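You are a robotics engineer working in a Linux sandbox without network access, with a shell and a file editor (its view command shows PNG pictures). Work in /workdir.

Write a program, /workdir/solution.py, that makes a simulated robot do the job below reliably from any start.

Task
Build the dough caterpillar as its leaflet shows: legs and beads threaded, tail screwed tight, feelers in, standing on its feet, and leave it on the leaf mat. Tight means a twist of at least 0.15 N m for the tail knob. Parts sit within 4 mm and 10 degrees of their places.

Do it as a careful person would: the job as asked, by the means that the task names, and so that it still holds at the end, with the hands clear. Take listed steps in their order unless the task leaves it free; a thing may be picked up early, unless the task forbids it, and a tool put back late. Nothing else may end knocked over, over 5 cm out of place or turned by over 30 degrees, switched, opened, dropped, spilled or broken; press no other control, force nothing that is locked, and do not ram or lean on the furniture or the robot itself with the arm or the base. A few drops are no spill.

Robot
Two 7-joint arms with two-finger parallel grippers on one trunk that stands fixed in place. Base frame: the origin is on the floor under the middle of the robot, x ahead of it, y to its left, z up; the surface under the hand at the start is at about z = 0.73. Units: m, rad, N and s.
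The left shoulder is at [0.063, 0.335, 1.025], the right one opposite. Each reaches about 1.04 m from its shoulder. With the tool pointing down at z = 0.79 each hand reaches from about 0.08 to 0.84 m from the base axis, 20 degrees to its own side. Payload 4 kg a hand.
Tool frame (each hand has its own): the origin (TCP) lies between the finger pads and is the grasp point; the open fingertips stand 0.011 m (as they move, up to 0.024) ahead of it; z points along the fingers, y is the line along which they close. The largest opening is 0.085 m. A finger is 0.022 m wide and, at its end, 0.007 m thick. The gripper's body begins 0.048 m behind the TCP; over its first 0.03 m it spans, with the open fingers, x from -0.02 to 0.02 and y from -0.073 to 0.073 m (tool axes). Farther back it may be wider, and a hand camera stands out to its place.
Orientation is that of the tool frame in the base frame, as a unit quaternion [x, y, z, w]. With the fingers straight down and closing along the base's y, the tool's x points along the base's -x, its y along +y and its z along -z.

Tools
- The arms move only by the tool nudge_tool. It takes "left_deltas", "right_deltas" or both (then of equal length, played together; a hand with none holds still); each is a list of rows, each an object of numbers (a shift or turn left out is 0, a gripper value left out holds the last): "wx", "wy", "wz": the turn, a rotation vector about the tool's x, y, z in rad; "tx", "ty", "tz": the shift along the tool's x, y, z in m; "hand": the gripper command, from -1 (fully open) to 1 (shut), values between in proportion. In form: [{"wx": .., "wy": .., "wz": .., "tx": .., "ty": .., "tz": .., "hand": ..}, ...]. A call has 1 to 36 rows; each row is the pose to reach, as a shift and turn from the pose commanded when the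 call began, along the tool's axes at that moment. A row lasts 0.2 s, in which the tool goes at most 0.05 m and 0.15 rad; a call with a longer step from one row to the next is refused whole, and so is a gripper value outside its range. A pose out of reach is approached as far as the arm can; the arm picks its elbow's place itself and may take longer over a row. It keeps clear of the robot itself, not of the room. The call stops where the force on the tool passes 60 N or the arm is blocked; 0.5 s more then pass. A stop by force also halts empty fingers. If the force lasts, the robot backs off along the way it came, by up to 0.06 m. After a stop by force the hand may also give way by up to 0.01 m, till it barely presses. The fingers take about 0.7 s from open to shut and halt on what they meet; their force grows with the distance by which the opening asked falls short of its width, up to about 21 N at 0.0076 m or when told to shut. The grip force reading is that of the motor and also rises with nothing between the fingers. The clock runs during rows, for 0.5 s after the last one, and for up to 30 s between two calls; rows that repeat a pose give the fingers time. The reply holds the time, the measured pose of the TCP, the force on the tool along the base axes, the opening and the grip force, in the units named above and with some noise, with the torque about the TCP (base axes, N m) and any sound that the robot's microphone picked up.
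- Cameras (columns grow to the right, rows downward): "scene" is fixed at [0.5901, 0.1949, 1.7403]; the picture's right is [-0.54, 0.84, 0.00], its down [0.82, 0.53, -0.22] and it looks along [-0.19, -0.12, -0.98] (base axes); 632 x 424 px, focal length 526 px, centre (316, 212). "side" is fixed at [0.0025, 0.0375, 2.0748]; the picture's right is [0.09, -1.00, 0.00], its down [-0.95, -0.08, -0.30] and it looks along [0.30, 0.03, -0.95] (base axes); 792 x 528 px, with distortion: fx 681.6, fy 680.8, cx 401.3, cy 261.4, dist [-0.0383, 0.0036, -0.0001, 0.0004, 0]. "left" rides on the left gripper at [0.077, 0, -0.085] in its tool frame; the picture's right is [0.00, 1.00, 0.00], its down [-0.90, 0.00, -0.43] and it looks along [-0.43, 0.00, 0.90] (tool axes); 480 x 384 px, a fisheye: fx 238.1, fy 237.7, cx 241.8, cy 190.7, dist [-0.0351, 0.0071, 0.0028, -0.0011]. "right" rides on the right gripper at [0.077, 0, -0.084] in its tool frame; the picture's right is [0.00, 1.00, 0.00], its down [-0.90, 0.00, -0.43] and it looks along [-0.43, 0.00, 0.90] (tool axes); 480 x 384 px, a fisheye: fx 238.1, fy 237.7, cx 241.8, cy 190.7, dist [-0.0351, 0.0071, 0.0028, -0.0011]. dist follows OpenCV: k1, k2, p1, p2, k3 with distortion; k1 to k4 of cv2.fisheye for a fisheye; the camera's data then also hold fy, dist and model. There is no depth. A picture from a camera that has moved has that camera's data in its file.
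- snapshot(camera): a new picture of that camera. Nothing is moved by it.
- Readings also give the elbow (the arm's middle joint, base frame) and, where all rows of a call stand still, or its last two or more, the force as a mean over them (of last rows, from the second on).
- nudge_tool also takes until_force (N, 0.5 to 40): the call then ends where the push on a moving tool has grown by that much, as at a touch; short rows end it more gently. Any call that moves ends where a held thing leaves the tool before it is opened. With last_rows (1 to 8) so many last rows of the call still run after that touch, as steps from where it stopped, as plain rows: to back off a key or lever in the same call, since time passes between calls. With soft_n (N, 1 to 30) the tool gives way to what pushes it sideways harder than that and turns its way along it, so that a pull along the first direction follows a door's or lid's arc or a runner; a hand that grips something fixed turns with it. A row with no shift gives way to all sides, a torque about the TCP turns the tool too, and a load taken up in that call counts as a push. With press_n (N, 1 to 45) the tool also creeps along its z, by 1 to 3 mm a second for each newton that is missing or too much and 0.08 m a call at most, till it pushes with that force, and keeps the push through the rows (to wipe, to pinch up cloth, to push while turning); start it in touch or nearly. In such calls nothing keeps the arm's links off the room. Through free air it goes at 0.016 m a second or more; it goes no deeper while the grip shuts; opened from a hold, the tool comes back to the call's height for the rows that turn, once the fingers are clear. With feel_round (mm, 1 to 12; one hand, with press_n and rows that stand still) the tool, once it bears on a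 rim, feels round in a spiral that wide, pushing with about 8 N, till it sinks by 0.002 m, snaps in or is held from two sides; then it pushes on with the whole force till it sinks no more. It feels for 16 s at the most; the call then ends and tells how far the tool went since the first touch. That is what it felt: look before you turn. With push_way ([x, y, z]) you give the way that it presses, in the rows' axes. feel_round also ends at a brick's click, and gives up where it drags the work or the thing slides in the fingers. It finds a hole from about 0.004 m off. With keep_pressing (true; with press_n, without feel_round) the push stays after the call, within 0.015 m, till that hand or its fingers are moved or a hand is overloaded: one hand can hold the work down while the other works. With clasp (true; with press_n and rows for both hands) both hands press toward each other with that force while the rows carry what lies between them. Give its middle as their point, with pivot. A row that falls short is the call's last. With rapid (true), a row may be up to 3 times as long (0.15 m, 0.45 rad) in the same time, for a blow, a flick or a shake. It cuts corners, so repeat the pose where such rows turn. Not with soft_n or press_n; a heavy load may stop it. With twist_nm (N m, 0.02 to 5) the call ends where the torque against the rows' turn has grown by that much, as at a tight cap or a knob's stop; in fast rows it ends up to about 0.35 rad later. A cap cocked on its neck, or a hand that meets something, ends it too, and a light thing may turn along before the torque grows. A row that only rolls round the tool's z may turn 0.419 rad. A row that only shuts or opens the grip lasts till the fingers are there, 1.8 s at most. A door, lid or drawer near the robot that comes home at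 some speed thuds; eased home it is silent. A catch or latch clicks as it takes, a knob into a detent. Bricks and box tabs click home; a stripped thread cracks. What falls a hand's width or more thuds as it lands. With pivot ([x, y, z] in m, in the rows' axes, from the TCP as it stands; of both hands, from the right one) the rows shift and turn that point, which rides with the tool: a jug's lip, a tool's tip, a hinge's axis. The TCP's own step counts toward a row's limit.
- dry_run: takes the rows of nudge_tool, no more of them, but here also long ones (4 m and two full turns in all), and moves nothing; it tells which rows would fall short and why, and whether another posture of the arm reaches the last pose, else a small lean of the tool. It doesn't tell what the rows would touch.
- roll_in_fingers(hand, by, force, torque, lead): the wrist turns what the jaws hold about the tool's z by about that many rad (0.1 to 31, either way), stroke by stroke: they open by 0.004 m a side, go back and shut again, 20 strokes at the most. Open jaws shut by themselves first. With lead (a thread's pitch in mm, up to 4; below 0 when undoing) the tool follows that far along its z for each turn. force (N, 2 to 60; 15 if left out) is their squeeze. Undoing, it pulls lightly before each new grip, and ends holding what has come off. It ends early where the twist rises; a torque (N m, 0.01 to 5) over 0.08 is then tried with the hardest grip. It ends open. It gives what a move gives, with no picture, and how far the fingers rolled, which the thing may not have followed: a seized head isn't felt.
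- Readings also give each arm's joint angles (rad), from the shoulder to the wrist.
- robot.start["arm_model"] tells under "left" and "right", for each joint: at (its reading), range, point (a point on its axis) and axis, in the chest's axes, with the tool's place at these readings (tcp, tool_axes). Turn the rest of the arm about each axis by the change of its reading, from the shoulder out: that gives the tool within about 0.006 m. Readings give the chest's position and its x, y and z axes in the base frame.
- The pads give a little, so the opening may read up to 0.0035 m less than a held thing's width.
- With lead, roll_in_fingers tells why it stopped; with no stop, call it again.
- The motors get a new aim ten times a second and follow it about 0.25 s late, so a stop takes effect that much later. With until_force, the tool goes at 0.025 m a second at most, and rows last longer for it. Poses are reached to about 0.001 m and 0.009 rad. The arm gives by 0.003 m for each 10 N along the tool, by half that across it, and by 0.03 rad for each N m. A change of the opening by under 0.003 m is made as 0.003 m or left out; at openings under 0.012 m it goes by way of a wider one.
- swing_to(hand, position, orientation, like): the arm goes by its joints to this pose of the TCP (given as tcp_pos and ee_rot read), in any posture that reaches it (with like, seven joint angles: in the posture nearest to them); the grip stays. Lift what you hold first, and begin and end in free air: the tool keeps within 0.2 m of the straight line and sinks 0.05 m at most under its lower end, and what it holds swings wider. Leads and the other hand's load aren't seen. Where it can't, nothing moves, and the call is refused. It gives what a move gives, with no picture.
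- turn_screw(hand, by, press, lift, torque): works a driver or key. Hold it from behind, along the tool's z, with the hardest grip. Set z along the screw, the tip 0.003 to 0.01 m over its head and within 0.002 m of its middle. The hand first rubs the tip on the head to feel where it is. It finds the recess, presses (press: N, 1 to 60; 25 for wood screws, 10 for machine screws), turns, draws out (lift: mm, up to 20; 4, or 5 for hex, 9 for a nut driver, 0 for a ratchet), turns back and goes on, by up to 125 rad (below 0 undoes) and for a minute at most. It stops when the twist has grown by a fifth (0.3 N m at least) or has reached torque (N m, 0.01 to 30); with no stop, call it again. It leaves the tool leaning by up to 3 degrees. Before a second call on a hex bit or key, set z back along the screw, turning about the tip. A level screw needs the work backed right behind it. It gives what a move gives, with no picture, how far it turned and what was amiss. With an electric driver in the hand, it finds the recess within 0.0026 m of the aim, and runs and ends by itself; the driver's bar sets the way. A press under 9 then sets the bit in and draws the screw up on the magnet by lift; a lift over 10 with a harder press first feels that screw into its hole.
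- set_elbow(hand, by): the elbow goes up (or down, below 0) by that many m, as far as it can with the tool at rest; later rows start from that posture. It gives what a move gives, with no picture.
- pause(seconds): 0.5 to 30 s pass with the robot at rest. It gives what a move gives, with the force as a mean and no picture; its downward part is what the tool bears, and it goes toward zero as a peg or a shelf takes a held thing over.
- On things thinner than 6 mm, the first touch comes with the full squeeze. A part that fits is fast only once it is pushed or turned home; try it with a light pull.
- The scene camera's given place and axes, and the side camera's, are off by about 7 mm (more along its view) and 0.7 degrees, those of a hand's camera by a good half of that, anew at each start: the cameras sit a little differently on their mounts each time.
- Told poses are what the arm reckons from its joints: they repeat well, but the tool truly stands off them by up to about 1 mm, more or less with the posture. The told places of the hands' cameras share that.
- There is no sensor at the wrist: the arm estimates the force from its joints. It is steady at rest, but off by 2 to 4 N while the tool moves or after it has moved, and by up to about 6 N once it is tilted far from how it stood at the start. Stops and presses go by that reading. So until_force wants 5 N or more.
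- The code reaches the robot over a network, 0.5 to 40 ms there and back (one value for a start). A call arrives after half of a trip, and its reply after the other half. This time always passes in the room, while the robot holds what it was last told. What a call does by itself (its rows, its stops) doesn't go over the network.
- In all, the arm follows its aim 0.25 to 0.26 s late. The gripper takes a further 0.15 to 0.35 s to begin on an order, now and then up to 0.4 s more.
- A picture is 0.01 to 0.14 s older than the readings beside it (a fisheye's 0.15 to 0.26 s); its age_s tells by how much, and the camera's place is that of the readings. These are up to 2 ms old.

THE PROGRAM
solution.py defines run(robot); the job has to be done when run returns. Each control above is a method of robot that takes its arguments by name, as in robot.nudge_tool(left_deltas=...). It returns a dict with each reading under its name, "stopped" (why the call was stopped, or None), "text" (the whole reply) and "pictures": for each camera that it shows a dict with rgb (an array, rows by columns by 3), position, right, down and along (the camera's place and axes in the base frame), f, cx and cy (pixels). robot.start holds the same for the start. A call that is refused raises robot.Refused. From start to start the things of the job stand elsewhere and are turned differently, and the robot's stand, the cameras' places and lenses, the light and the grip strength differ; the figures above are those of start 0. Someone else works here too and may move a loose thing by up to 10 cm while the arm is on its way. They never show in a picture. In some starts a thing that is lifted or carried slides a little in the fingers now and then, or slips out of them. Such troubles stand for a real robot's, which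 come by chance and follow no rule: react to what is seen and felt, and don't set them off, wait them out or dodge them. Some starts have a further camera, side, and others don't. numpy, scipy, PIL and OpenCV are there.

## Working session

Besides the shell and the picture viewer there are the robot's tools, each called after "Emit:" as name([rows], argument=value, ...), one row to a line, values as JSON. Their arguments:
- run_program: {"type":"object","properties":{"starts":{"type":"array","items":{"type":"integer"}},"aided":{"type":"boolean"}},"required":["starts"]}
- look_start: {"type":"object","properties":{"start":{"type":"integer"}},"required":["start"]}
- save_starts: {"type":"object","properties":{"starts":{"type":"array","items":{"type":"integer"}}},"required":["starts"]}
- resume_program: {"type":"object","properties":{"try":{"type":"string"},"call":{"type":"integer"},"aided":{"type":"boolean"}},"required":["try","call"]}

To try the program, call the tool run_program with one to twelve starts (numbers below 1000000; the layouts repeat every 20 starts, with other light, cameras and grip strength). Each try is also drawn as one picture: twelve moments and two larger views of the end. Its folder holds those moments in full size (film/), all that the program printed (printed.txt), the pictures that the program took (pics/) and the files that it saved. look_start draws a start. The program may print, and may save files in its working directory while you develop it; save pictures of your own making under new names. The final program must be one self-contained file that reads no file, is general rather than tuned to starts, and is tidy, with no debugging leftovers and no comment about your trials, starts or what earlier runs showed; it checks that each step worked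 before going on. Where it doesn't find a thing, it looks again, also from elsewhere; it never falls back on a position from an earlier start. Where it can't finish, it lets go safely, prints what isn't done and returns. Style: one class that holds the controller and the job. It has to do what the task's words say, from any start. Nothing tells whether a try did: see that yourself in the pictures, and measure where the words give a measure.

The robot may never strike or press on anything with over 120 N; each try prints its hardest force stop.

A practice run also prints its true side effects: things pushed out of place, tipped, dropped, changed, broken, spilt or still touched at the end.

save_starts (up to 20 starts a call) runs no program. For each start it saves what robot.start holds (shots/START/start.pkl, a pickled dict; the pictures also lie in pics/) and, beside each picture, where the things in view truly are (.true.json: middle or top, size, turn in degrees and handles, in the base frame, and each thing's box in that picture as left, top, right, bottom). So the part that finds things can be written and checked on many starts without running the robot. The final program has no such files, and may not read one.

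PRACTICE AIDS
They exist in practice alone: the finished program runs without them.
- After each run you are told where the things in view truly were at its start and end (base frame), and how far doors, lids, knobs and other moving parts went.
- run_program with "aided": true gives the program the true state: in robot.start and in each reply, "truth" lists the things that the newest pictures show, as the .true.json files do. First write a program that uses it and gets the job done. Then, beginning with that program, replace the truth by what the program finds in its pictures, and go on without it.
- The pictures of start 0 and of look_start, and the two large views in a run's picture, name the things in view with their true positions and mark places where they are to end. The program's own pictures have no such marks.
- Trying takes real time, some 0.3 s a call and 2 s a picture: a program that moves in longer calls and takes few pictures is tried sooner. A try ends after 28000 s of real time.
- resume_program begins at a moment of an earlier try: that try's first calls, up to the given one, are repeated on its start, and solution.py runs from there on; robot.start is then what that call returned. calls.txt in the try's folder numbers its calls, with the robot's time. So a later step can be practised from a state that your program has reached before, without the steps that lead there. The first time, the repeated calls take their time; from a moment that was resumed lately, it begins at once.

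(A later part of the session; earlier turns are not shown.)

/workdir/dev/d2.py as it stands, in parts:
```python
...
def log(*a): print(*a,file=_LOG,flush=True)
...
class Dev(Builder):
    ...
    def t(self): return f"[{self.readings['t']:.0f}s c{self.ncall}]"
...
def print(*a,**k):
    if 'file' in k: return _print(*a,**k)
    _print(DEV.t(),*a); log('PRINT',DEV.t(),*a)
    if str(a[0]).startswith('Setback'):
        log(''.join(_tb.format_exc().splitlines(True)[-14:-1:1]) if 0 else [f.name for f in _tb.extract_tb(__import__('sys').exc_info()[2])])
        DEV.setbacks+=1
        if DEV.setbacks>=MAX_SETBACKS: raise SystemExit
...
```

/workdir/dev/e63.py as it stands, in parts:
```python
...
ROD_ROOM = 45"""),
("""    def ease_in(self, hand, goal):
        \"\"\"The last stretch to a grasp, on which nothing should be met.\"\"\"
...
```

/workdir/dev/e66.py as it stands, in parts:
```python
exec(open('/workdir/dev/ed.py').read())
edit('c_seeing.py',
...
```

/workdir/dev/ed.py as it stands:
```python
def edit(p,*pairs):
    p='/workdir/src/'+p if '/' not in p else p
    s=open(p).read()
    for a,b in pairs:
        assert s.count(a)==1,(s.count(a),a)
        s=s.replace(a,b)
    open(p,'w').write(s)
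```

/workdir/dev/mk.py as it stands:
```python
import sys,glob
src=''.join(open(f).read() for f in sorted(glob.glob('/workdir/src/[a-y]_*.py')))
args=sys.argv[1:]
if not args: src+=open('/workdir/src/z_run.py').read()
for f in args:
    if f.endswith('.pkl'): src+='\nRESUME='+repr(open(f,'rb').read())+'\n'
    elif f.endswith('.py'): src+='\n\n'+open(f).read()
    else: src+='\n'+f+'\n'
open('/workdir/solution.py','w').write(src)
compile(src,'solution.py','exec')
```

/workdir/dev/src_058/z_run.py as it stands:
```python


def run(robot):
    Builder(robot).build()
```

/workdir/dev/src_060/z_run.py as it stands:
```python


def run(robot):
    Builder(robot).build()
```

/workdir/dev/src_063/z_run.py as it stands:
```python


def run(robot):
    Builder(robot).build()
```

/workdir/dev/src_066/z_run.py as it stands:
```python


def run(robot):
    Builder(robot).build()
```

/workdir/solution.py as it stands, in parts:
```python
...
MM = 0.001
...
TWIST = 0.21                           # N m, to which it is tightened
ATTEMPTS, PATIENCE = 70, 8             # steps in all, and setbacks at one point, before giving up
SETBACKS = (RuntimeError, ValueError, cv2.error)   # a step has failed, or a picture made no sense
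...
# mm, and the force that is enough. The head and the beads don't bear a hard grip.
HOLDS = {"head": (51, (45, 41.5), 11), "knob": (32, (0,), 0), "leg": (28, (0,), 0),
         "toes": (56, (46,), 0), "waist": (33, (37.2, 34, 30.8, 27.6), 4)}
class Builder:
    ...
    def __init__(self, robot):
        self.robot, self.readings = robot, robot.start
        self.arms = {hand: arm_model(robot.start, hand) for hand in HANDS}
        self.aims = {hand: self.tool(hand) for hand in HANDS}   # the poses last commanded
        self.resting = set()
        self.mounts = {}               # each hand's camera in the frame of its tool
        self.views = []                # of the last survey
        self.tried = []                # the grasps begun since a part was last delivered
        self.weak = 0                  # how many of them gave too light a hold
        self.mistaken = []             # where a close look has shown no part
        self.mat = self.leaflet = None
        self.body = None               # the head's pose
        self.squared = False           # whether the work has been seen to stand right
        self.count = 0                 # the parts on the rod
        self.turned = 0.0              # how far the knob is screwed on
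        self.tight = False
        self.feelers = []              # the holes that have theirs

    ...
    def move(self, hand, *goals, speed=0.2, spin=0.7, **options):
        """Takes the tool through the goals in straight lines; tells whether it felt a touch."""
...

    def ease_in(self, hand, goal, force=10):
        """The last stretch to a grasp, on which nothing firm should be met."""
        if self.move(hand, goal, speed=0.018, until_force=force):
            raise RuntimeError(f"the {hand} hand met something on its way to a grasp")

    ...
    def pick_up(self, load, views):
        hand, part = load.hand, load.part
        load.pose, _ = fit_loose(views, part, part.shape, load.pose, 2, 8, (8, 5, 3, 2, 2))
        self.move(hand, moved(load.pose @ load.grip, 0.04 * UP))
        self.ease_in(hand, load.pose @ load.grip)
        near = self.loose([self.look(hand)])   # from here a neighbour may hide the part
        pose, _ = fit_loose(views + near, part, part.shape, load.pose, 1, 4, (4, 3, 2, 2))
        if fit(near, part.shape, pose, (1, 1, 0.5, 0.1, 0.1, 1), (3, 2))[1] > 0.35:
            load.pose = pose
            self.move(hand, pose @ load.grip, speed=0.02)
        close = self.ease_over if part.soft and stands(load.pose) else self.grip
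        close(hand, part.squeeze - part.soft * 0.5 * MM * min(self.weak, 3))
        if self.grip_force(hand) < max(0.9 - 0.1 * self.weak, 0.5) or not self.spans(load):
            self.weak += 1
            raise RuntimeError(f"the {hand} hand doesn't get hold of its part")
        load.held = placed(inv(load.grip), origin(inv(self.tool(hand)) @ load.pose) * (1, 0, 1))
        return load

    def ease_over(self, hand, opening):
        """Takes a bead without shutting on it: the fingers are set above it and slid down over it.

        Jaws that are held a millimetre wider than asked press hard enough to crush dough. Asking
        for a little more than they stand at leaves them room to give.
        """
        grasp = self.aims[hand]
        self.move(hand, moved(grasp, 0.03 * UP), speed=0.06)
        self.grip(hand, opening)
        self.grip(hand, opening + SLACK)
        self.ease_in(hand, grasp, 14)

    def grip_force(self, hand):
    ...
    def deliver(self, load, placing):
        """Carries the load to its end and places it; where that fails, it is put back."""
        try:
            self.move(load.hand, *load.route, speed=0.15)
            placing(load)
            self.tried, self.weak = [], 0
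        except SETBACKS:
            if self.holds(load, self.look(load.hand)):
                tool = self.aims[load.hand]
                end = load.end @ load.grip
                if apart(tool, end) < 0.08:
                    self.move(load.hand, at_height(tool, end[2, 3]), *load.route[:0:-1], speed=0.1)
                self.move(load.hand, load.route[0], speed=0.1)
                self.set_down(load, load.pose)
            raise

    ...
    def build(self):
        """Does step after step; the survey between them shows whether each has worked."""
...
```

View /workdir/v/a.png

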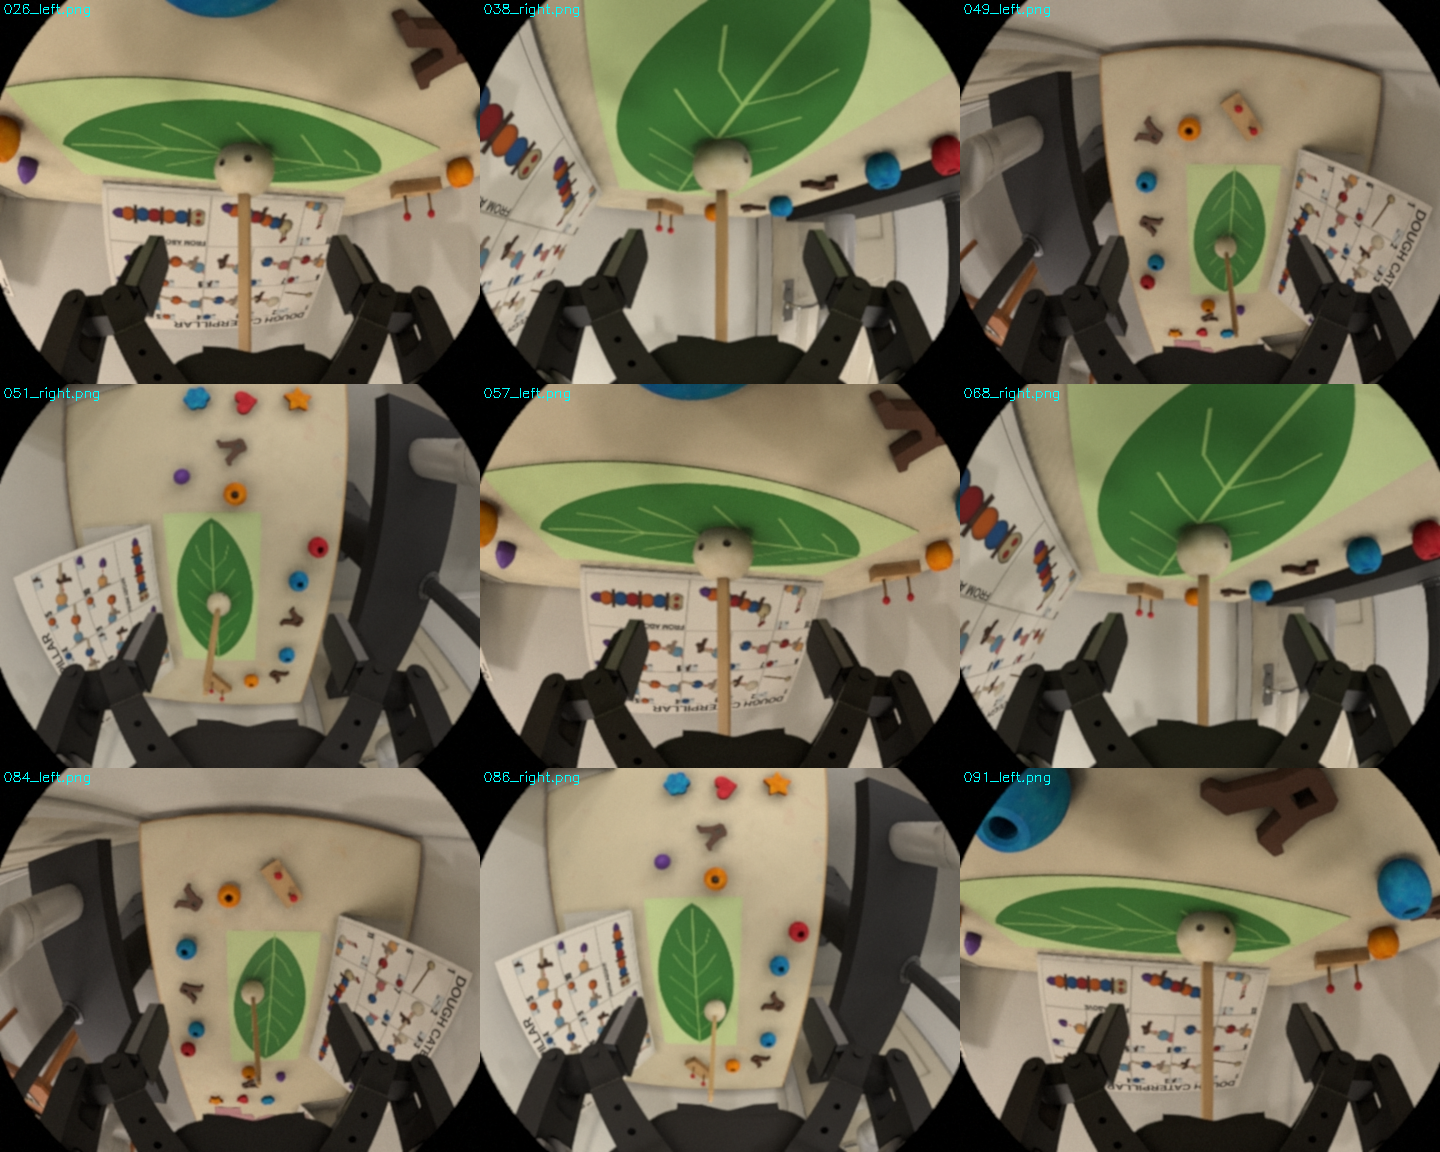

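View /workdir/v/b.png

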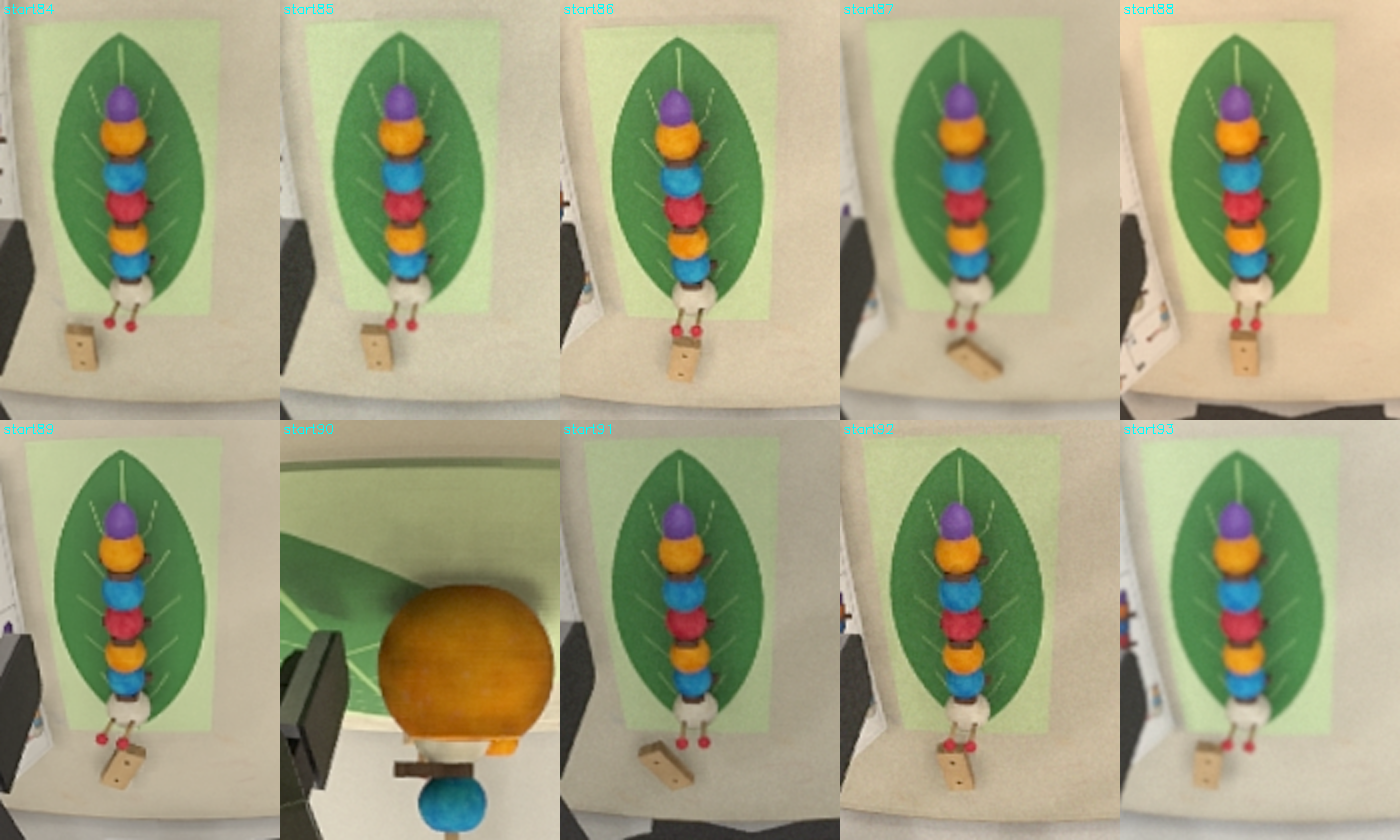

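```bash
cd /workdir && cat > dev/e67.py <<'EOF'
exec(open('/workdir/dev/ed.py').read())
import glob
def anywhere(a,b):
    fs=[f for f in glob.glob('/workdir/src/*.py') if a in open(f).read()]; assert len(fs)==1,(a,fs); edit(fs[0],(a,b))
anywhere('"head": (51, (45, 41.5), 11)','"head": (51, (48, 44.8, 41.5), 11)')
anywhere('ATTEMPTS, PATIENCE = 70, 8             #','ATTEMPTS, PATIENCE = 140, 16           #')
anywhere('''        self.mistaken = []             # where''','''        self.snug = 0                  # by how many half mm the next hold on a bead is narrower
        self.mistaken = []             # where''')
anywhere('part.soft * 0.5 * MM * min(self.weak, 3))','part.soft * 0.5 * MM * self.snug)')
anywhere('''            self.weak += 1
''','''            self.weak, self.snug = self.weak + 1, min(self.snug + 1, 3)
''')
anywhere('''        self.ease_in(hand, grasp, 14)
''','''        if self.move(hand, grasp, speed=0.018, until_force=14):
            self.snug = max(self.snug - 1, -3)
            raise RuntimeError(f"the {hand} hand's fingers don't slide over the bead")
''')
anywhere('self.tried, self.weak = [], 0','self.tried, self.weak, self.snug = [], 0, 0')
anywhere('def ease_in(self, hand, goal, force=10):','def ease_in(self, hand, goal):')
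anywhere('speed=0.018, until_force=force)','speed=0.018, until_force=10)')
EOF
python3 dev/e67.py && sed -n '80,200p' dev/d2.py && cat > dev/x67.py <<'EOF'
_T0=_time.time()
class Stop(BaseException): pass
class Short(Dev):
    def survey(self):
        super().survey()
        if _time.time()-_T0>600 or self.readings['t']>420: raise Stop
    def ease_over(self,hand,opening):
        log('      WEDGE',self.t(),hand,round(opening/MM,1)); super().ease_over(hand,opening)
def run(robot):
    b=Short(robot); globals()['DEV']=b
    try: b.build()
    except Stop: print('shortened test ends with count',b.count)
EOF
python3 dev/mk.py dev/d2.py dev/x67.py && python3 -m py_compile solution.py && tail -25 solution.py
```

```text
        self.surveys=getattr(self,'surveys',0)+1; key=(self.count,self.squared,self.tight,len(self.feelers),stands(self.body))
        self.same=self.same+1 if key==getattr(self,'key',0) else 0; self.key=key
        if self.same>MAX_SAME: _print('stuck'); raise SystemExit
        _pk.dump(self.state(),open(f'state_{self.ncall:04d}.pkl','wb'))
_print=print
def print(*a,**k):
    if 'file' in k: return _print(*a,**k)
    _print(DEV.t(),*a); log('PRINT',DEV.t(),*a)
    if str(a[0]).startswith('Setback'):
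        log(''.join(_tb.format_exc().splitlines(True)[-14:-1:1]) if 0 else [f.name for f in _tb.extract_tb(__import__('sys').exc_info()[2])])
        DEV.setbacks+=1
        if DEV.setbacks>=MAX_SETBACKS: raise SystemExit
MAX_SETBACKS=14
MAX_SAME=5
RESUME=None
def run(robot):
    global DEV
    if RESUME and robot.start['t']>1:
        state=_pk.loads(RESUME); DEV=Dev.__new__(Dev); vars(DEV).update(state); DEV.robot=robot; DEV.readings=robot.start; DEV.views=[]
    else: DEV=Dev(robot)
    DEV.setbacks=0; DEV.truth=None
    try: DEV.build()
    except SystemExit: _print('given up')
    log('END',DEV.t(),_time.strftime('%H:%M:%S'))
MAX_SAME=5
RESUME=None
def run(robot):
    global DEV
    if RESUME and robot.start['t']>1:
        state=_pk.loads(RESUME); DEV=Dev.__new__(Dev); vars(DEV).update(state); DEV.robot=robot; DEV.readings=robot.start; DEV.views=[]
    else: DEV=Dev(robot)
    DEV.setbacks=0; DEV.truth=None
    try: DEV.build()
    except SystemExit: _print('given up')
    log('END',DEV.t(),_time.strftime('%H:%M:%S'))


_T0=_time.time()
class Stop(BaseException): pass
class Short(Dev):
    def survey(self):
        super().survey()
        if _time.time()-_T0>600 or self.readings['t']>420: raise Stop
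    def ease_over(self,hand,opening):
        log('      WEDGE',self.t(),hand,round(opening/MM,1)); super().ease_over(hand,opening)
def run(robot):
    b=Short(robot); globals()['DEV']=b
    try: b.build()
    except Stop: print('shortened test ends with count',b.count)
```

```bash
cd /workdir && sed -i "s/b=Short(robot); globals()\['DEV'\]=b/b=Short(robot); globals()['DEV']=b; b.setbacks=0; b.truth=None/; s/_T0>600/_T0>780/; s/\['t'\]>420/['t']>480/; s/except Stop:/except (Stop,SystemExit):/" dev/x67.py && python3 dev/mk.py dev/d2.py dev/x67.py && python3 -m py_compile solution.py && tail -5 solution.py
```

```text
        log('      WEDGE',self.t(),hand,round(opening/MM,1)); super().ease_over(hand,opening)
def run(robot):
    b=Short(robot); globals()['DEV']=b; b.setbacks=0; b.truth=None
    try: b.build()
    except (Stop,SystemExit): print('shortened test ends with count',b.count)
```

Emit:
run_program(starts=[87,90,88,89,85,93])

```text
start 87: the program ran to its end; ended at 488 s after 275 calls; force stops 0; side effects: grub blue1 on the floor; picture: runs/067_start87/film.png
truly, at the start (base frame, m): leaf mat top [0.535, 0.04, 0.732], turned -90.0 degrees; caterpillar head middle [0.524, 0.039, 0.864], turned 35.0 degrees; leg piece middle [0.345, 0.095, 0.735], turned -29.0 degrees; dough bead middle [0.35, -0.016, 0.748], turned 113.0 degrees; dough bead middle [0.443, 0.315, 0.748], turned 81.0 degrees; leg piece middle [0.49, -0.287, 0.735], turned 25.0 degrees; dough bead middle [0.316, -0.095, 0.748], turned 92.0 degrees; dough bead middle [0.351, 0.207, 0.748], turned 99.0 degrees; leg piece middle [0.366, 0.306, 0.735], turned 146.0 degrees; dough bead middle [0.487, -0.198, 0.748], turned 91.0 degrees; feeler middle [0.529,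 0.36, 0.765], turned 126.0 degrees; feeler middle [0.557, 0.321, 0.765], turned 126.0 degrees; tail knob middle [0.589, -0.235, 0.747], turned -81.0 degrees; feeler block middle [0.543, 0.34, 0.741], turned -54.0 degrees
truly, at the end (base frame, m): leaf mat top [0.535, 0.04, 0.732], turned -90.0 degrees; caterpillar head middle [0.49, 0.103, 0.864], turned 0.0 degrees; leg piece middle [0.5, 0.103, 0.779], turned 0.0 degrees; dough bead middle [0.735, -0.147, 0.021], turned 164.0 degrees; dough bead middle [0.443, 0.315, 0.748], turned 81.0 degrees; leg piece middle [0.49, -0.287, 0.735], turned 25.0 degrees; dough bead middle [0.316, -0.095, 0.748], turned 92.0 degrees; dough bead middle [0.356, 0.08, 0.748], turned 105.0 degrees; leg piece middle [0.366, 0.306, 0.735], turned 146.0 degrees; dough bead middle [0.487, -0.198, 0.748], turned 91.0 degrees; feeler middle [0.529, 0.36, 0.765], turned 126.0 degrees; feeler middle [0.557, 0.321, 0.765], turned 126.0 degrees; tail knob middle [0.589, -0.235, 0.747], turned -81.0 degrees; feeler block middle [0.543, 0.34, 0.741], turned -54.0 degrees; heart middle [0.467, -0.383, 0.739], turned -80.0 degrees; door lever middle [0.089, 0.522, 1.021], turned to -0.0 degrees (shut 0.0, open 40.0)
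truly, parts that move: door lever turns from 0 (shut) to 40 (open) degrees: -0 at the start, -0 to -0 on the way, -0 at the end
[205s c113] Setback: the right hand's fingers don't slide over the bead.
[252s c143] Setback: the right hand doesn't get hold of its part.
[383s c211] Setback: the right hand has lost its part.
[424s c240] Setback: the right hand doesn't get hold of its part.
[470s c266] Setback: the right hand's fingers don't slide over the bead.
[488s c275] shortened test ends with count 1

start 90: the program ran to its end; ended at 516 s after 297 calls; force stops 0; side effects: none; picture: runs/067_start90/film.png
truly, at the start (base frame, m): leaf mat top [0.535, 0.04, 0.732], turned -90.0 degrees; caterpillar head middle [0.552, 0.071, 0.864], turned -5.0 degrees; leg piece middle [0.331, 0.081, 0.735], turned -32.0 degrees; dough bead middle [0.366, -0.007, 0.748], turned 102.0 degrees; dough bead middle [0.443, 0.335, 0.748], turned 92.0 degrees; leg piece middle [0.359, -0.243, 0.735], turned -10.0 degrees; dough bead middle [0.324, -0.095, 0.748], turned 115.0 degrees; dough bead middle [0.368, 0.172, 0.748], turned 117.0 degrees; leg piece middle [0.35, 0.307, 0.735], turned -175.0 degrees; dough bead middle [0.511, -0.273, 0.748], turned 103.0 degrees; feeler middle [0.536, 0.383, 0.765], turned 78.0 degrees; feeler middle [0.526, 0.336, 0.765], turned 78.0 degrees; tail knob middle [0.573, -0.211, 0.747], turned -93.0 degrees; feeler block middle [0.531, 0.36, 0.741], turned -102.0 degrees; dough caterpillar leaflet middle [0.767, 0.07, 0.863], turned -89.0 degrees
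truly, at the end (base frame, m): leaf mat top [0.535, 0.04, 0.732], turned -90.0 degrees; caterpillar head middle [0.49, 0.104, 0.864], turned 0.0 degrees; leg piece middle [0.5, 0.104, 0.779], turned 0.0 degrees; dough bead middle [0.49, 0.105, 0.802], turned 75.0 degrees; dough bead middle [0.443, 0.335, 0.748], turned 92.0 degrees; leg piece middle [0.366, 0.079, 0.735], turned 0.0 degrees; dough bead middle [0.324, -0.095, 0.748], turned 115.0 degrees; dough bead middle [0.37, 0.172, 0.748], turned 119.0 degrees; leg piece middle [0.35, 0.307, 0.735], turned -175.0 degrees; dough bead middle [0.49, 0.104, 0.838], turned -105.0 degrees; feeler middle [0.536, 0.383, 0.765], turned 78.0 degrees; feeler middle [0.526, 0.336, 0.765], turned 78.0 degrees; tail knob middle [0.573, -0.211, 0.747], turned -93.0 degrees; feeler block middle [0.531, 0.36, 0.741], turned -102.0 degrees; heart middle [0.467, -0.383, 0.739], turned -80.0 degrees; door lever middle [0.088, 0.522, 1.021], turned to -0.0 degrees (shut 0.0, open 40.0)
truly, parts that move: door lever turns from 0 (shut) to 40 (open) degrees: -0 at the start, -0 to -0 on the way, -0 at the end; gift box left inner wall turns from 90 (shut) to 0 (open) degrees: 0 at the start, 0 to 0 on the way, 0 at the end
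[203s c116] Setback: the right hand doesn't get hold of its part.
[246s c142] Setback: the right hand's fingers don't slide over the bead.
[318s c171] Setback: the right hand doesn't get hold of its part.
[516s c297] shortened test ends with count 3

start 88: the program ran to its end; ended at 502 s after 298 calls; force stops 0; side effects: none; picture: runs/067_start88/film.png
truly, at the start (base frame, m): leaf mat top [0.535, 0.04, 0.732], turned -90.0 degrees; caterpillar head middle [0.531, 0.04, 0.864], turned -3.0 degrees; leg piece middle [0.355, 0.08, 0.735], turned 3.0 degrees; dough bead middle [0.361, -0.015, 0.748], turned 123.0 degrees; dough bead middle [0.432, 0.281, 0.748], turned 87.0 degrees; leg piece middle [0.433, -0.276, 0.735], turned 13.0 degrees; dough bead middle [0.335, -0.104, 0.748], turned 110.0 degrees; dough bead middle [0.368, 0.198, 0.748], turned 116.0 degrees; leg piece middle [0.402, 0.37, 0.735], turned 139.0 degrees; dough bead middle [0.516, -0.269, 0.748], turned 89.0 degrees; feeler middle [0.558, 0.349, 0.765], turned 88.0 degrees; feeler middle [0.557, 0.301, 0.765], turned 88.0 degrees; tail knob middle [0.641, -0.242, 0.747], turned -87.0 degrees; feeler block middle [0.558, 0.325, 0.741], turned -92.0 degrees; door lever middle [0.088, 0.522, 1.021], turned to -0.0 degrees (shut 0.0, open 40.0); dough caterpillar leaflet middle [0.757, 0.093, 0.863], turned -88.0 degrees
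truly, at the end (base frame, m): leaf mat top [0.535, 0.04, 0.732], turned -90.0 degrees; caterpillar head middle [0.491, 0.102, 0.864], turned 0.0 degrees; leg piece middle [0.501, 0.102, 0.779], turned 0.0 degrees; dough bead middle [0.491, 0.103, 0.802], turned 36.0 degrees; dough bead middle [0.432, 0.281, 0.748], turned 87.0 degrees; leg piece middle [0.433, -0.276, 0.735], turned 13.0 degrees; dough bead middle [0.491, 0.102, 0.884], turned 74.0 degrees; dough bead middle [0.368, 0.198, 0.748], turned 116.0 degrees; leg piece middle [0.501, 0.102, 0.861], turned 0.0 degrees; dough bead middle [0.491, 0.101, 0.838], turned -150.0 degrees; feeler middle [0.558, 0.349, 0.765], turned 88.0 degrees; feeler middle [0.557, 0.301, 0.765], turned 88.0 degrees; tail knob middle [0.641, -0.242, 0.747], turned -87.0 degrees; feeler block middle [0.558, 0.325, 0.741], turned -92.0 degrees; heart middle [0.467, -0.383, 0.739], turned -80.0 degrees; door lever middle [0.088, 0.522, 1.021], turned to -0.0 degrees (shut 0.0, open 40.0)
truly, parts that move: door lever turns from 0 (shut) to 40 (open) degrees: -0 at the start, -0 to -0 on the way, -0 at the end
[502s c298] shortened test ends with count 5

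start 89: the program ran to its end; ended at 537 s after 312 calls; force stops 0; side effects: none; picture: runs/067_start89/film.png
truly, at the start (base frame, m): leaf mat top [0.535, 0.04, 0.732], turned -90.0 degrees; caterpillar head middle [0.55, 0.033, 0.864], turned -23.0 degrees; leg piece middle [0.367, 0.09, 0.735], turned -20.0 degrees; dough bead middle [0.354, 0.009, 0.748], turned 74.0 degrees; dough bead middle [0.486, 0.283, 0.748], turned 91.0 degrees; leg piece middle [0.378, -0.227, 0.735], turned 4.0 degrees; dough bead middle [0.382, -0.091, 0.748], turned 82.0 degrees; dough bead middle [0.35, 0.176, 0.748], turned 93.0 degrees; leg piece middle [0.333, 0.286, 0.735], turned 166.0 degrees; dough bead middle [0.498, -0.267, 0.748], turned 116.0 degrees; feeler middle [0.575, 0.332, 0.765], turned 65.0 degrees; feeler middle [0.554, 0.289, 0.765], turned 65.0 degrees; tail knob middle [0.639, -0.238, 0.747], turned -69.0 degrees; feeler block middle [0.565, 0.31, 0.741], turned -115.0 degrees; door lever middle [0.089, 0.522, 1.021], turned to -0.0 degrees (shut 0.0, open 40.0); dough caterpillar leaflet middle [0.762, 0.067, 0.863], turned -90.0 degrees
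truly, at the end (base frame, m): leaf mat top [0.535, 0.04, 0.732], turned -90.0 degrees; caterpillar head middle [0.491, 0.102, 0.864], turned 0.0 degrees; leg piece middle [0.501, 0.102, 0.861], turned 0.0 degrees; dough bead middle [0.354, 0.008, 0.748], turned 75.0 degrees; dough bead middle [0.492, 0.102, 0.838], turned 30.0 degrees; leg piece middle [0.5, 0.102, 0.779], turned 0.0 degrees; dough bead middle [0.382, -0.091, 0.748], turned 82.0 degrees; dough bead middle [0.492, 0.102, 0.802], turned 94.0 degrees; leg piece middle [0.333, 0.286, 0.735], turned 166.0 degrees; dough bead middle [0.497, -0.269, 0.748], turned 115.0 degrees; feeler middle [0.575, 0.332, 0.765], turned 65.0 degrees; feeler middle [0.554, 0.289, 0.765], turned 65.0 degrees; tail knob middle [0.639, -0.238, 0.747], turned -69.0 degrees; feeler block middle [0.565, 0.31, 0.741], turned -115.0 degrees; heart middle [0.467, -0.383, 0.739], turned -80.0 degrees; door lever middle [0.089, 0.522, 1.021], turned to -0.0 degrees (shut 0.0, open 40.0)
truly, parts that move: door lever turns from 0 (shut) to 40 (open) degrees: -0 at the start, -0 to -0 on the way, -0 at the end
[250s c141] Setback: the right hand's fingers don't slide over the bead.
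[373s c212] Setback: the right hand's fingers don't slide over the bead.
[537s c312] shortened test ends with count 4

start 85: the program ran to its end; ended at 487 s after 288 calls; force stops 0; side effects: none; picture: runs/067_start85/film.png
truly, at the start (base frame, m): leaf mat top [0.535, 0.04, 0.732], turned -90.0 degrees; caterpillar head middle [0.525, 0.09, 0.864], turned -6.0 degrees; leg piece middle [0.367, 0.065, 0.735], turned 1.0 degrees; dough bead middle [0.351, -0.018, 0.748], turned 110.0 degrees; dough bead middle [0.457, 0.341, 0.748], turned 78.0 degrees; leg piece middle [0.376, -0.237, 0.735], turned 27.0 degrees; dough bead middle [0.346, -0.099, 0.748], turned 89.0 degrees; dough bead middle [0.388, 0.196, 0.748], turned 96.0 degrees; leg piece middle [0.369, 0.286, 0.735], turned 154.0 degrees; dough bead middle [0.458, -0.247, 0.748], turned 81.0 degrees; feeler middle [0.599, 0.34, 0.765], turned 90.0 degrees; feeler middle [0.599, 0.292, 0.765], turned 90.0 degrees; tail knob middle [0.595, -0.234, 0.747], turned -56.0 degrees; feeler block middle [0.599, 0.316, 0.741], turned -90.0 degrees; door lever middle [0.088, 0.522, 1.021], turned to -0.0 degrees (shut 0.0, open 40.0); dough caterpillar leaflet middle [0.768, -0.026, 0.863], turned -90.0 degrees
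truly, at the end (base frame, m): leaf mat top [0.535, 0.04, 0.732], turned -90.0 degrees; caterpillar head middle [0.49, 0.103, 0.864], turned 0.0 degrees; leg piece middle [0.5, 0.102, 0.779], turned 0.0 degrees; dough bead middle [0.49, 0.103, 0.802], turned -165.0 degrees; dough bead middle [0.457, 0.341, 0.748], turned 75.0 degrees; leg piece middle [0.376, -0.237, 0.735], turned 27.0 degrees; dough bead middle [0.346, -0.099, 0.748], turned 89.0 degrees; dough bead middle [0.388, 0.196, 0.748], turned 96.0 degrees; leg piece middle [0.5, 0.103, 0.861], turned 0.0 degrees; dough bead middle [0.49, 0.103, 0.838], turned -74.0 degrees; feeler middle [0.599, 0.34, 0.765], turned 90.0 degrees; feeler middle [0.599, 0.292, 0.765], turned 90.0 degrees; tail knob middle [0.595, -0.234, 0.747], turned -56.0 degrees; feeler block middle [0.599, 0.316, 0.741], turned -90.0 degrees; heart middle [0.467, -0.383, 0.739], turned -80.0 degrees; dough caterpillar leaflet middle [0.768, -0.026, 0.863], turned -90.0 degrees
truly, parts that move: door lever turns from 0 (shut) to 40 (open) degrees: -0 at the start, -0 to -0 on the way, -0 at the end
[282s c163] Setback: the left hand doesn't get hold of its part.
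[487s c288] shortened test ends with count 4

start 93: the program ran to its end; ended at 510 s after 288 calls; force stops 0; side effects: none; picture: runs/067_start93/film.png
truly, at the start (base frame, m): leaf mat top [0.535, 0.04, 0.732], turned -90.0 degrees; caterpillar head middle [0.551, -0.007, 0.864], turned 20.0 degrees; leg piece middle [0.338, 0.082, 0.735], turned 0.0 degrees; dough bead middle [0.389, 0.005, 0.748], turned 92.0 degrees; dough bead middle [0.51, 0.335, 0.748], turned 85.0 degrees; leg piece middle [0.397, -0.198, 0.735], turned 4.0 degrees; dough bead middle [0.382, -0.064, 0.748], turned 66.0 degrees; dough bead middle [0.379, 0.206, 0.748], turned 67.0 degrees; leg piece middle [0.416, 0.332, 0.735], turned -172.0 degrees; dough bead middle [0.498, -0.215, 0.748], turned 89.0 degrees; feeler middle [0.618, 0.331, 0.765], turned 78.0 degrees; feeler middle [0.608, 0.284, 0.765], turned 78.0 degrees; tail knob middle [0.595, -0.205, 0.747], turned -59.0 degrees; door lever middle [0.088, 0.522, 1.021], turned to -0.0 degrees (shut 0.0, open 40.0); feeler block middle [0.613, 0.307, 0.741], turned -102.0 degrees; dough caterpillar leaflet middle [0.754, 0.022, 0.863], turned -88.0 degrees
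truly, at the end (base frame, m): leaf mat top [0.535, 0.04, 0.732], turned -90.0 degrees; caterpillar head middle [0.491, 0.098, 0.864], turned 2.0 degrees; leg piece middle [0.501, 0.098, 0.779], turned 2.0 degrees; dough bead middle [0.39, 0.006, 0.748], turned 93.0 degrees; dough bead middle [0.492, 0.098, 0.838], turned 23.0 degrees; leg piece middle [0.397, -0.198, 0.735], turned 4.0 degrees; dough bead middle [0.382, -0.064, 0.748], turned 66.0 degrees; dough bead middle [0.492, 0.098, 0.802], turned -22.0 degrees; leg piece middle [0.416, 0.332, 0.735], turned -172.0 degrees; dough bead middle [0.497, -0.216, 0.748], turned 88.0 degrees; feeler middle [0.618, 0.331, 0.765], turned 78.0 degrees; feeler middle [0.608, 0.284, 0.765], turned 78.0 degrees; tail knob middle [0.595, -0.205, 0.747], turned -59.0 degrees; feeler block middle [0.613, 0.307, 0.741], turned -102.0 degrees; heart middle [0.467, -0.383, 0.739], turned -80.0 degrees; door lever middle [0.088, 0.522, 1.021], turned to -0.0 degrees (shut 0.0, open 40.0)
truly, parts that move: door lever turns from 0 (shut) to 40 (open) degrees: -0 at the start, -0 to -0 on the way, -0 at the end
[144s c73] Setback: the right hand doesn't get hold of its part.
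[291s c154] Setback: the right hand doesn't get hold of its part.
[412s c229] Setback: the right hand doesn't get hold of its part.
[510s c288] shortened test ends with count 3
```

```bash
cd /workdir && python3 dev/mk.py && python3 -m py_compile solution.py; for d in $(ls -d runs/*_start* | tail -6); do echo $d; grep -E "close_on|WEDGE|force \[|Setback|turn [-0-9]|SURVEY" $d/log.txt | grep -v " fit " | cut -c1-105; done
```

```text
runs/067_start85
SURVEY [22s c17] 21:19:32 count 0 body [524.68  90.14 753.01] -0.0 squared False tight False feelers [] m
      turn -6.3 []
      grip [62s c33] right close_on 0.048 -> 0.0513 8.8
      grip [63s c34] right close_on 0.0448 -> 0.0503 18.4
SURVEY [78s c45] 21:20:47 count 0 body [489.8  100.29 753.  ] -0.2 squared False tight False feelers [] m
      turn -0.2 []
SURVEY [108s c59] 21:21:29 count 0 body [488.9  101.67 752.83] -0.2 squared True tight False feelers [] m
      force [134s c74] right 31.9 0.0279
SURVEY [177s c101] 21:23:20 count 1 body [489.46 102.85 752.83] -0.2 squared True tight False feelers [] 
      WEDGE [198s c111] right 39.6
      force [208s c119] right 0.9 0.0405
SURVEY [252s c146] 21:25:29 count 2 body [489.22 102.82 752.83] -0.2 squared True tight False feelers [] 
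      WEDGE [272s c155] left 39.6
      force [282s c163] left 0.6 0.0411
PRINT [282s c163] Setback: the left hand doesn't get hold of its part.
SURVEY [296s c171] 21:26:31 count 2 body [489.22 102.82 752.83] -0.2 squared False tight False feelers []
SURVEY [299s c175] 21:26:38 count 2 body [489.22 102.82 752.83] -0.2 squared True tight False feelers [] 
      WEDGE [320s c184] right 39.1
      force [329s c192] right 1.5 0.0401
SURVEY [367s c218] 21:28:27 count 3 body [490.2  102.21 752.83] -0.2 squared True tight False feelers [] 
      force [394s c232] left 31.93 0.0279
SURVEY [420s c246] 21:29:36 count 3 body [490.2  102.21 752.83] -0.2 squared True tight False feelers [] 
      force [448s c261] right 31.97 0.0279
SURVEY [487s c288] 21:31:18 count 4 body [489.93 103.04 752.83] -0.2 squared True tight False feelers [] 
runs/067_start87
SURVEY [21s c17] 21:19:29 count 0 body [523.49  38.88 752.98] 0.0 squared False tight False feelers [] ma
      turn 34.5 []
      grip [61s c33] right close_on 0.048 -> 0.0513 14.0
SURVEY [78s c44] 21:20:45 count 0 body [489.79  99.86 753.  ] 0.1 squared False tight False feelers [] ma
      turn -0.2 []
SURVEY [109s c58] 21:21:26 count 0 body [488.88 101.6  752.89] -0.2 squared True tight False feelers [] m
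      force [136s c73] right 39.77 0.0281
SURVEY [180s c100] 21:23:20 count 1 body [489.32 102.61 752.89] -0.2 squared True tight False feelers [] 
      WEDGE [198s c109] right 39.6
PRINT [205s c113] Setback: the right hand's fingers don't slide over the bead.
SURVEY [217s c121] 21:24:14 count 1 body [489.32 102.61 752.89] -0.2 squared False tight False feelers []
SURVEY [220s c125] 21:24:20 count 1 body [489.32 102.61 752.89] -0.2 squared True tight False feelers [] 
      WEDGE [243s c135] right 40.1
      force [252s c143] right 0.8 0.0405
PRINT [252s c143] Setback: the right hand doesn't get hold of its part.
SURVEY [270s c153] 21:25:29 count 1 body [489.32 102.61 752.89] -0.2 squared False tight False feelers []
SURVEY [274s c157] 21:25:36 count 1 body [489.32 102.61 752.89] -0.2 squared True tight False feelers [] 
      WEDGE [315s c166] left 39.6
      force [325s c174] left 1.3 0.0405
SURVEY [342s c187] 21:27:37 count 1 body [489.32 102.61 752.89] -0.2 squared True tight False feelers [] 
      WEDGE [363s c196] right 39.6
      force [373s c204] right 5.57 0.0424
PRINT [383s c211] Setback: the right hand has lost its part.
SURVEY [391s c219] 21:28:44 count 1 body [489.32 102.61 752.89] -0.2 squared False tight False feelers []
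SURVEY [395s c223] 21:28:51 count 1 body [489.32 102.61 752.89] -0.2 squared True tight False feelers [] 
      WEDGE [414s c232] right 39.6
      force [424s c240] right 0.77 0.0405
PRINT [424s c240] Setback: the right hand doesn't get hold of its part.
SURVEY [435s c248] 21:29:40 count 1 body [489.32 102.61 752.89] -0.2 squared False tight False feelers []
SURVEY [439s c252] 21:29:47 count 1 body [489.32 102.61 752.89] -0.2 squared True tight False feelers [] 
      WEDGE [465s c262] right 39.1
PRINT [470s c266] Setback: the right hand's fingers don't slide over the bead.
SURVEY [488s c275] 21:30:48 count 1 body [489.32 102.61 752.89] -0.2 squared False tight False feelers []
runs/067_start88
SURVEY [22s c17] 21:19:32 count 0 body [530.81  40.8  753.  ] -0.0 squared False tight False feelers [] m
      turn -2.5 []
      grip [59s c32] right close_on 0.048 -> 0.0508 14.1
SURVEY [74s c43] 21:20:43 count 0 body [489.97 100.26 753.  ] -0.2 squared False tight False feelers [] m
      turn -0.4 []
SURVEY [106s c57] 21:21:27 count 0 body [489.03 100.74 752.71] -0.4 squared True tight False feelers [] m
      force [134s c72] right 39.8 0.0281
SURVEY [178s c99] 21:23:21 count 1 body [489.83 102.07 752.71] -0.4 squared True tight False feelers [] m
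      WEDGE [196s c108] right 39.6
      force [207s c116] right 1.13 0.0412
SURVEY [247s c142] 21:25:17 count 2 body [490.64 101.5  752.71] -0.4 squared True tight False feelers [] 
      WEDGE [267s c151] right 39.6
      force [277s c159] right 1.4 0.0407
SURVEY [321s c186] 21:27:21 count 3 body [491.05 102.29 752.71] -0.4 squared True tight False feelers [] 
      force [348s c200] left 39.67 0.0281
SURVEY [369s c213] 21:28:29 count 3 body [491.05 102.29 752.71] -0.4 squared True tight False feelers [] 
      force [398s c228] right 39.9 0.0281
SURVEY [438s c255] 21:30:01 count 4 body [490.43 102.24 752.71] -0.4 squared True tight False feelers [] 
      WEDGE [458s c264] right 39.6
      force [468s c272] right 0.9 0.0405
SURVEY [502s c298] 21:32:02 count 5 body [491.02 102.05 752.71] -0.4 squared True tight False feelers [] 
runs/067_start89
SURVEY [21s c17] 21:20:02 count 0 body [549.14  33.52 753.  ] -0.0 squared False tight False feelers [] m
      turn -22.8 []
      grip [61s c33] right close_on 0.048 -> 0.0512 14.9
SURVEY [76s c44] 21:21:13 count 0 body [490.46 100.57 753.  ] -0.2 squared False tight False feelers [] m
      turn 0.0 []
SURVEY [107s c58] 21:21:53 count 0 body [489.4  101.28 752.72] 0.0 squared True tight False feelers [] ma
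      force [133s c72] right 43.07 0.0279
SURVEY [151s c85] 21:22:59 count 0 body [489.4  101.28 752.72] 0.0 squared True tight False feelers [] ma
      force [178s c100] right 42.53 0.0279
SURVEY [222s c127] 21:24:40 count 1 body [488.71 103.01 752.72] 0.0 squared True tight False feelers [] m
      WEDGE [244s c137] right 39.6
PRINT [250s c141] Setback: the right hand's fingers don't slide over the bead.
SURVEY [265s c150] 21:25:35 count 1 body [488.71 103.01 752.72] 0.0 squared False tight False feelers [] 
SURVEY [269s c154] 21:25:43 count 1 body [488.71 103.01 752.72] 0.0 squared True tight False feelers [] m
      WEDGE [294s c164] right 40.1
      force [303s c172] right 1.47 0.0408
SURVEY [345s c199] 21:27:36 count 2 body [489.55 103.15 752.72] 0.0 squared True tight False feelers [] m
      WEDGE [367s c208] right 39.6
PRINT [373s c212] Setback: the right hand's fingers don't slide over the bead.
SURVEY [386s c220] 21:28:26 count 2 body [489.55 103.15 752.72] 0.0 squared False tight False feelers [] 
SURVEY [390s c224] 21:28:33 count 2 body [489.55 103.15 752.72] 0.0 squared True tight False feelers [] m
      WEDGE [414s c234] left 40.1
      force [424s c242] left 1.1 0.0408
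SURVEY [470s c270] 21:30:24 count 3 body [490.67 101.62 752.72] 0.0 squared True tight False feelers [] m
      force [496s c285] right 42.83 0.0279
SURVEY [537s c312] 21:32:07 count 4 body [489.6  102.88 752.72] 0.0 squared True tight False feelers [] m
runs/067_start90
SURVEY [22s c17] 21:20:00 count 0 body [551.76  71.09 753.  ] -0.0 squared False tight False feelers [] m
      turn -4.8 []
      grip [58s c32] right close_on 0.048 -> 0.0503 14.5
SURVEY [74s c43] 21:21:07 count 0 body [490.28  99.75 753.  ] -0.2 squared False tight False feelers [] m
      turn -0.0 []
SURVEY [105s c57] 21:21:47 count 0 body [488.8  102.28 752.71] -0.0 squared True tight False feelers [] m
      force [131s c72] right 42.87 0.0281
SURVEY [175s c99] 21:23:31 count 1 body [489.3  103.2  752.71] -0.0 squared True tight False feelers [] m
      WEDGE [192s c108] right 39.6
      force [203s c116] right 0.83 0.0414
PRINT [203s c116] Setback: the right hand doesn't get hold of its part.
SURVEY [214s c124] 21:24:25 count 1 body [489.3  103.2  752.71] -0.0 squared False tight False feelers []
SURVEY [217s c128] 21:24:32 count 1 body [489.3  103.2  752.71] -0.0 squared True tight False feelers [] 
      WEDGE [242s c138] right 39.1
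PRINT [246s c142] Setback: the right hand's fingers don't slide over the bead.
SURVEY [264s c151] 21:25:28 count 1 body [489.3  103.2  752.71] -0.0 squared False tight False feelers []
SURVEY [267s c155] 21:25:35 count 1 body [489.3  103.2  752.71] -0.0 squared True tight False feelers [] 
      WEDGE [307s c163] right 39.6
      force [318s c171] right 0.07 0.0425
PRINT [318s c171] Setback: the right hand doesn't get hold of its part.
SURVEY [327s c179] 21:27:10 count 1 body [489.3  103.2  752.71] -0.0 squared False tight False feelers []
SURVEY [331s c183] 21:27:16 count 1 body [489.3  103.2  752.71] -0.0 squared True tight False feelers [] 
      WEDGE [351s c192] right 39.1
      force [360s c200] right 1.17 0.0396
SURVEY [397s c226] 21:28:54 count 2 body [490.5  103.73 752.71] -0.0 squared True tight False feelers [] 
      WEDGE [418s c235] right 39.6
      force [428s c243] right 1.4 0.0414
SURVEY [471s c270] 21:30:38 count 3 body [489.42 104.31 752.71] -0.0 squared True tight False feelers [] 
      force [498s c284] right 42.67 0.0281
SURVEY [516s c297] 21:31:42 count 3 body [489.42 104.31 752.71] -0.0 squared True tight False feelers [] 
runs/067_start93
SURVEY [30s c18] 21:19:40 count 0 body [549.69  -7.3  753.01] 0.0 squared False tight False feelers [] ma
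      turn 20.0 []
      grip [67s c33] right close_on 0.048 -> 0.0511 10.0
      grip [68s c34] right close_on 0.0448 -> 0.0504 19.6
SURVEY [86s c45] 21:20:57 count 0 body [488.76  99.48 753.  ] -0.0 squared False tight False feelers [] m
      turn 1.1 []
SURVEY [117s c59] 21:21:38 count 0 body [488.29  99.08 752.74] 1.1 squared True tight False feelers [] ma
      force [144s c73] right 32.03 0.0
PRINT [144s c73] Setback: the right hand doesn't get hold of its part.
SURVEY [161s c82] 21:22:36 count 0 body [488.29  99.08 752.74] 1.1 squared False tight False feelers [] m
      turn 0.5 []
SURVEY [191s c96] 21:23:13 count 0 body [488.01  99.44 752.75] 0.5 squared True tight False feelers [] ma
      force [221s c111] right 39.77 0.028
SURVEY [264s c138] 21:25:03 count 1 body [488.62  99.25 752.75] 0.5 squared True tight False feelers [] m
      WEDGE [280s c146] right 39.6
      force [291s c154] right 0.73 0.042
PRINT [291s c154] Setback: the right hand doesn't get hold of its part.
SURVEY [301s c162] 21:25:58 count 1 body [488.62  99.25 752.75] 0.5 squared False tight False feelers [] 
SURVEY [305s c166] 21:26:05 count 1 body [488.62  99.25 752.75] 0.5 squared True tight False feelers [] m
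      WEDGE [326s c176] left 39.1
      force [335s c184] left 1.93 0.0399
SURVEY [380s c211] 21:27:59 count 2 body [489.25  98.56 752.75] 0.5 squared True tight False feelers [] m
      WEDGE [402s c221] right 39.6
      force [412s c229] right 0.67 0.0416
PRINT [412s c229] Setback: the right hand doesn't get hold of its part.
SURVEY [426s c238] 21:28:58 count 2 body [489.25  98.56 752.75] 0.5 squared False tight False feelers [] 
SURVEY [430s c242] 21:29:04 count 2 body [489.25  98.56 752.75] 0.5 squared True tight False feelers [] m
      WEDGE [453s c252] left 39.1
      force [463s c260] left 1.9 0.0399
SURVEY [510s c288] 21:31:01 count 3 body [490.37  97.5  752.75] 0.5 squared True tight False feelers [] m
```

```bash
cd /workdir && diff dev/final_066.txt solution.py; tail -4 solution.py; awk 'length>100' solution.py | wc -l; grep -cE "open\(|pickle|_LOG|Short|truth" solution.py; python3 -c "
import solution
t=open('runs/067_start88/solution.py').read(); s=open('solution.py').read()
print('same controller as tested:', s[:s.index('def run(robot)')].strip() in t, callable(solution.run))"
```

```text
792c792
< ATTEMPTS, PATIENCE = 70, 8             # steps in all, and setbacks at one point, before giving up
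---
> ATTEMPTS, PATIENCE = 140, 16           # steps in all, and setbacks at one point, before giving up
848c848
< HOLDS = {"head": (51, (45, 41.5), 11), "knob": (32, (0,), 0), "leg": (28, (0,), 0),
---
> HOLDS = {"head": (51, (48, 44.8, 41.5), 11), "knob": (32, (0,), 0), "leg": (28, (0,), 0),
863a864
>         self.snug = 0                  # by how many half mm the next hold on a bead is narrower
942c943
<     def ease_in(self, hand, goal, force=10):
---
>     def ease_in(self, hand, goal):
944c945
<         if self.move(hand, goal, speed=0.018, until_force=force):
---
>         if self.move(hand, goal, speed=0.018, until_force=10):
1144c1145
<         close(hand, part.squeeze - part.soft * 0.5 * MM * min(self.weak, 3))
---
>         close(hand, part.squeeze - part.soft * 0.5 * MM * self.snug)
1146c1147
<             self.weak += 1
---
>             self.weak, self.snug = self.weak + 1, min(self.snug + 1, 3)
1161c1162,1164
<         self.ease_in(hand, grasp, 14)
---
>         if self.move(hand, grasp, speed=0.018, until_force=14):
>             self.snug = max(self.snug - 1, -3)
>             raise RuntimeError(f"the {hand} hand's fingers don't slide over the bead")
1211c1214
<             self.tried, self.weak = [], 0
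---
>             self.tried, self.weak, self.snug = [], 0, 0


def run(robot):
    Builder(robot).build()
0
0
same controller as tested: True True
```

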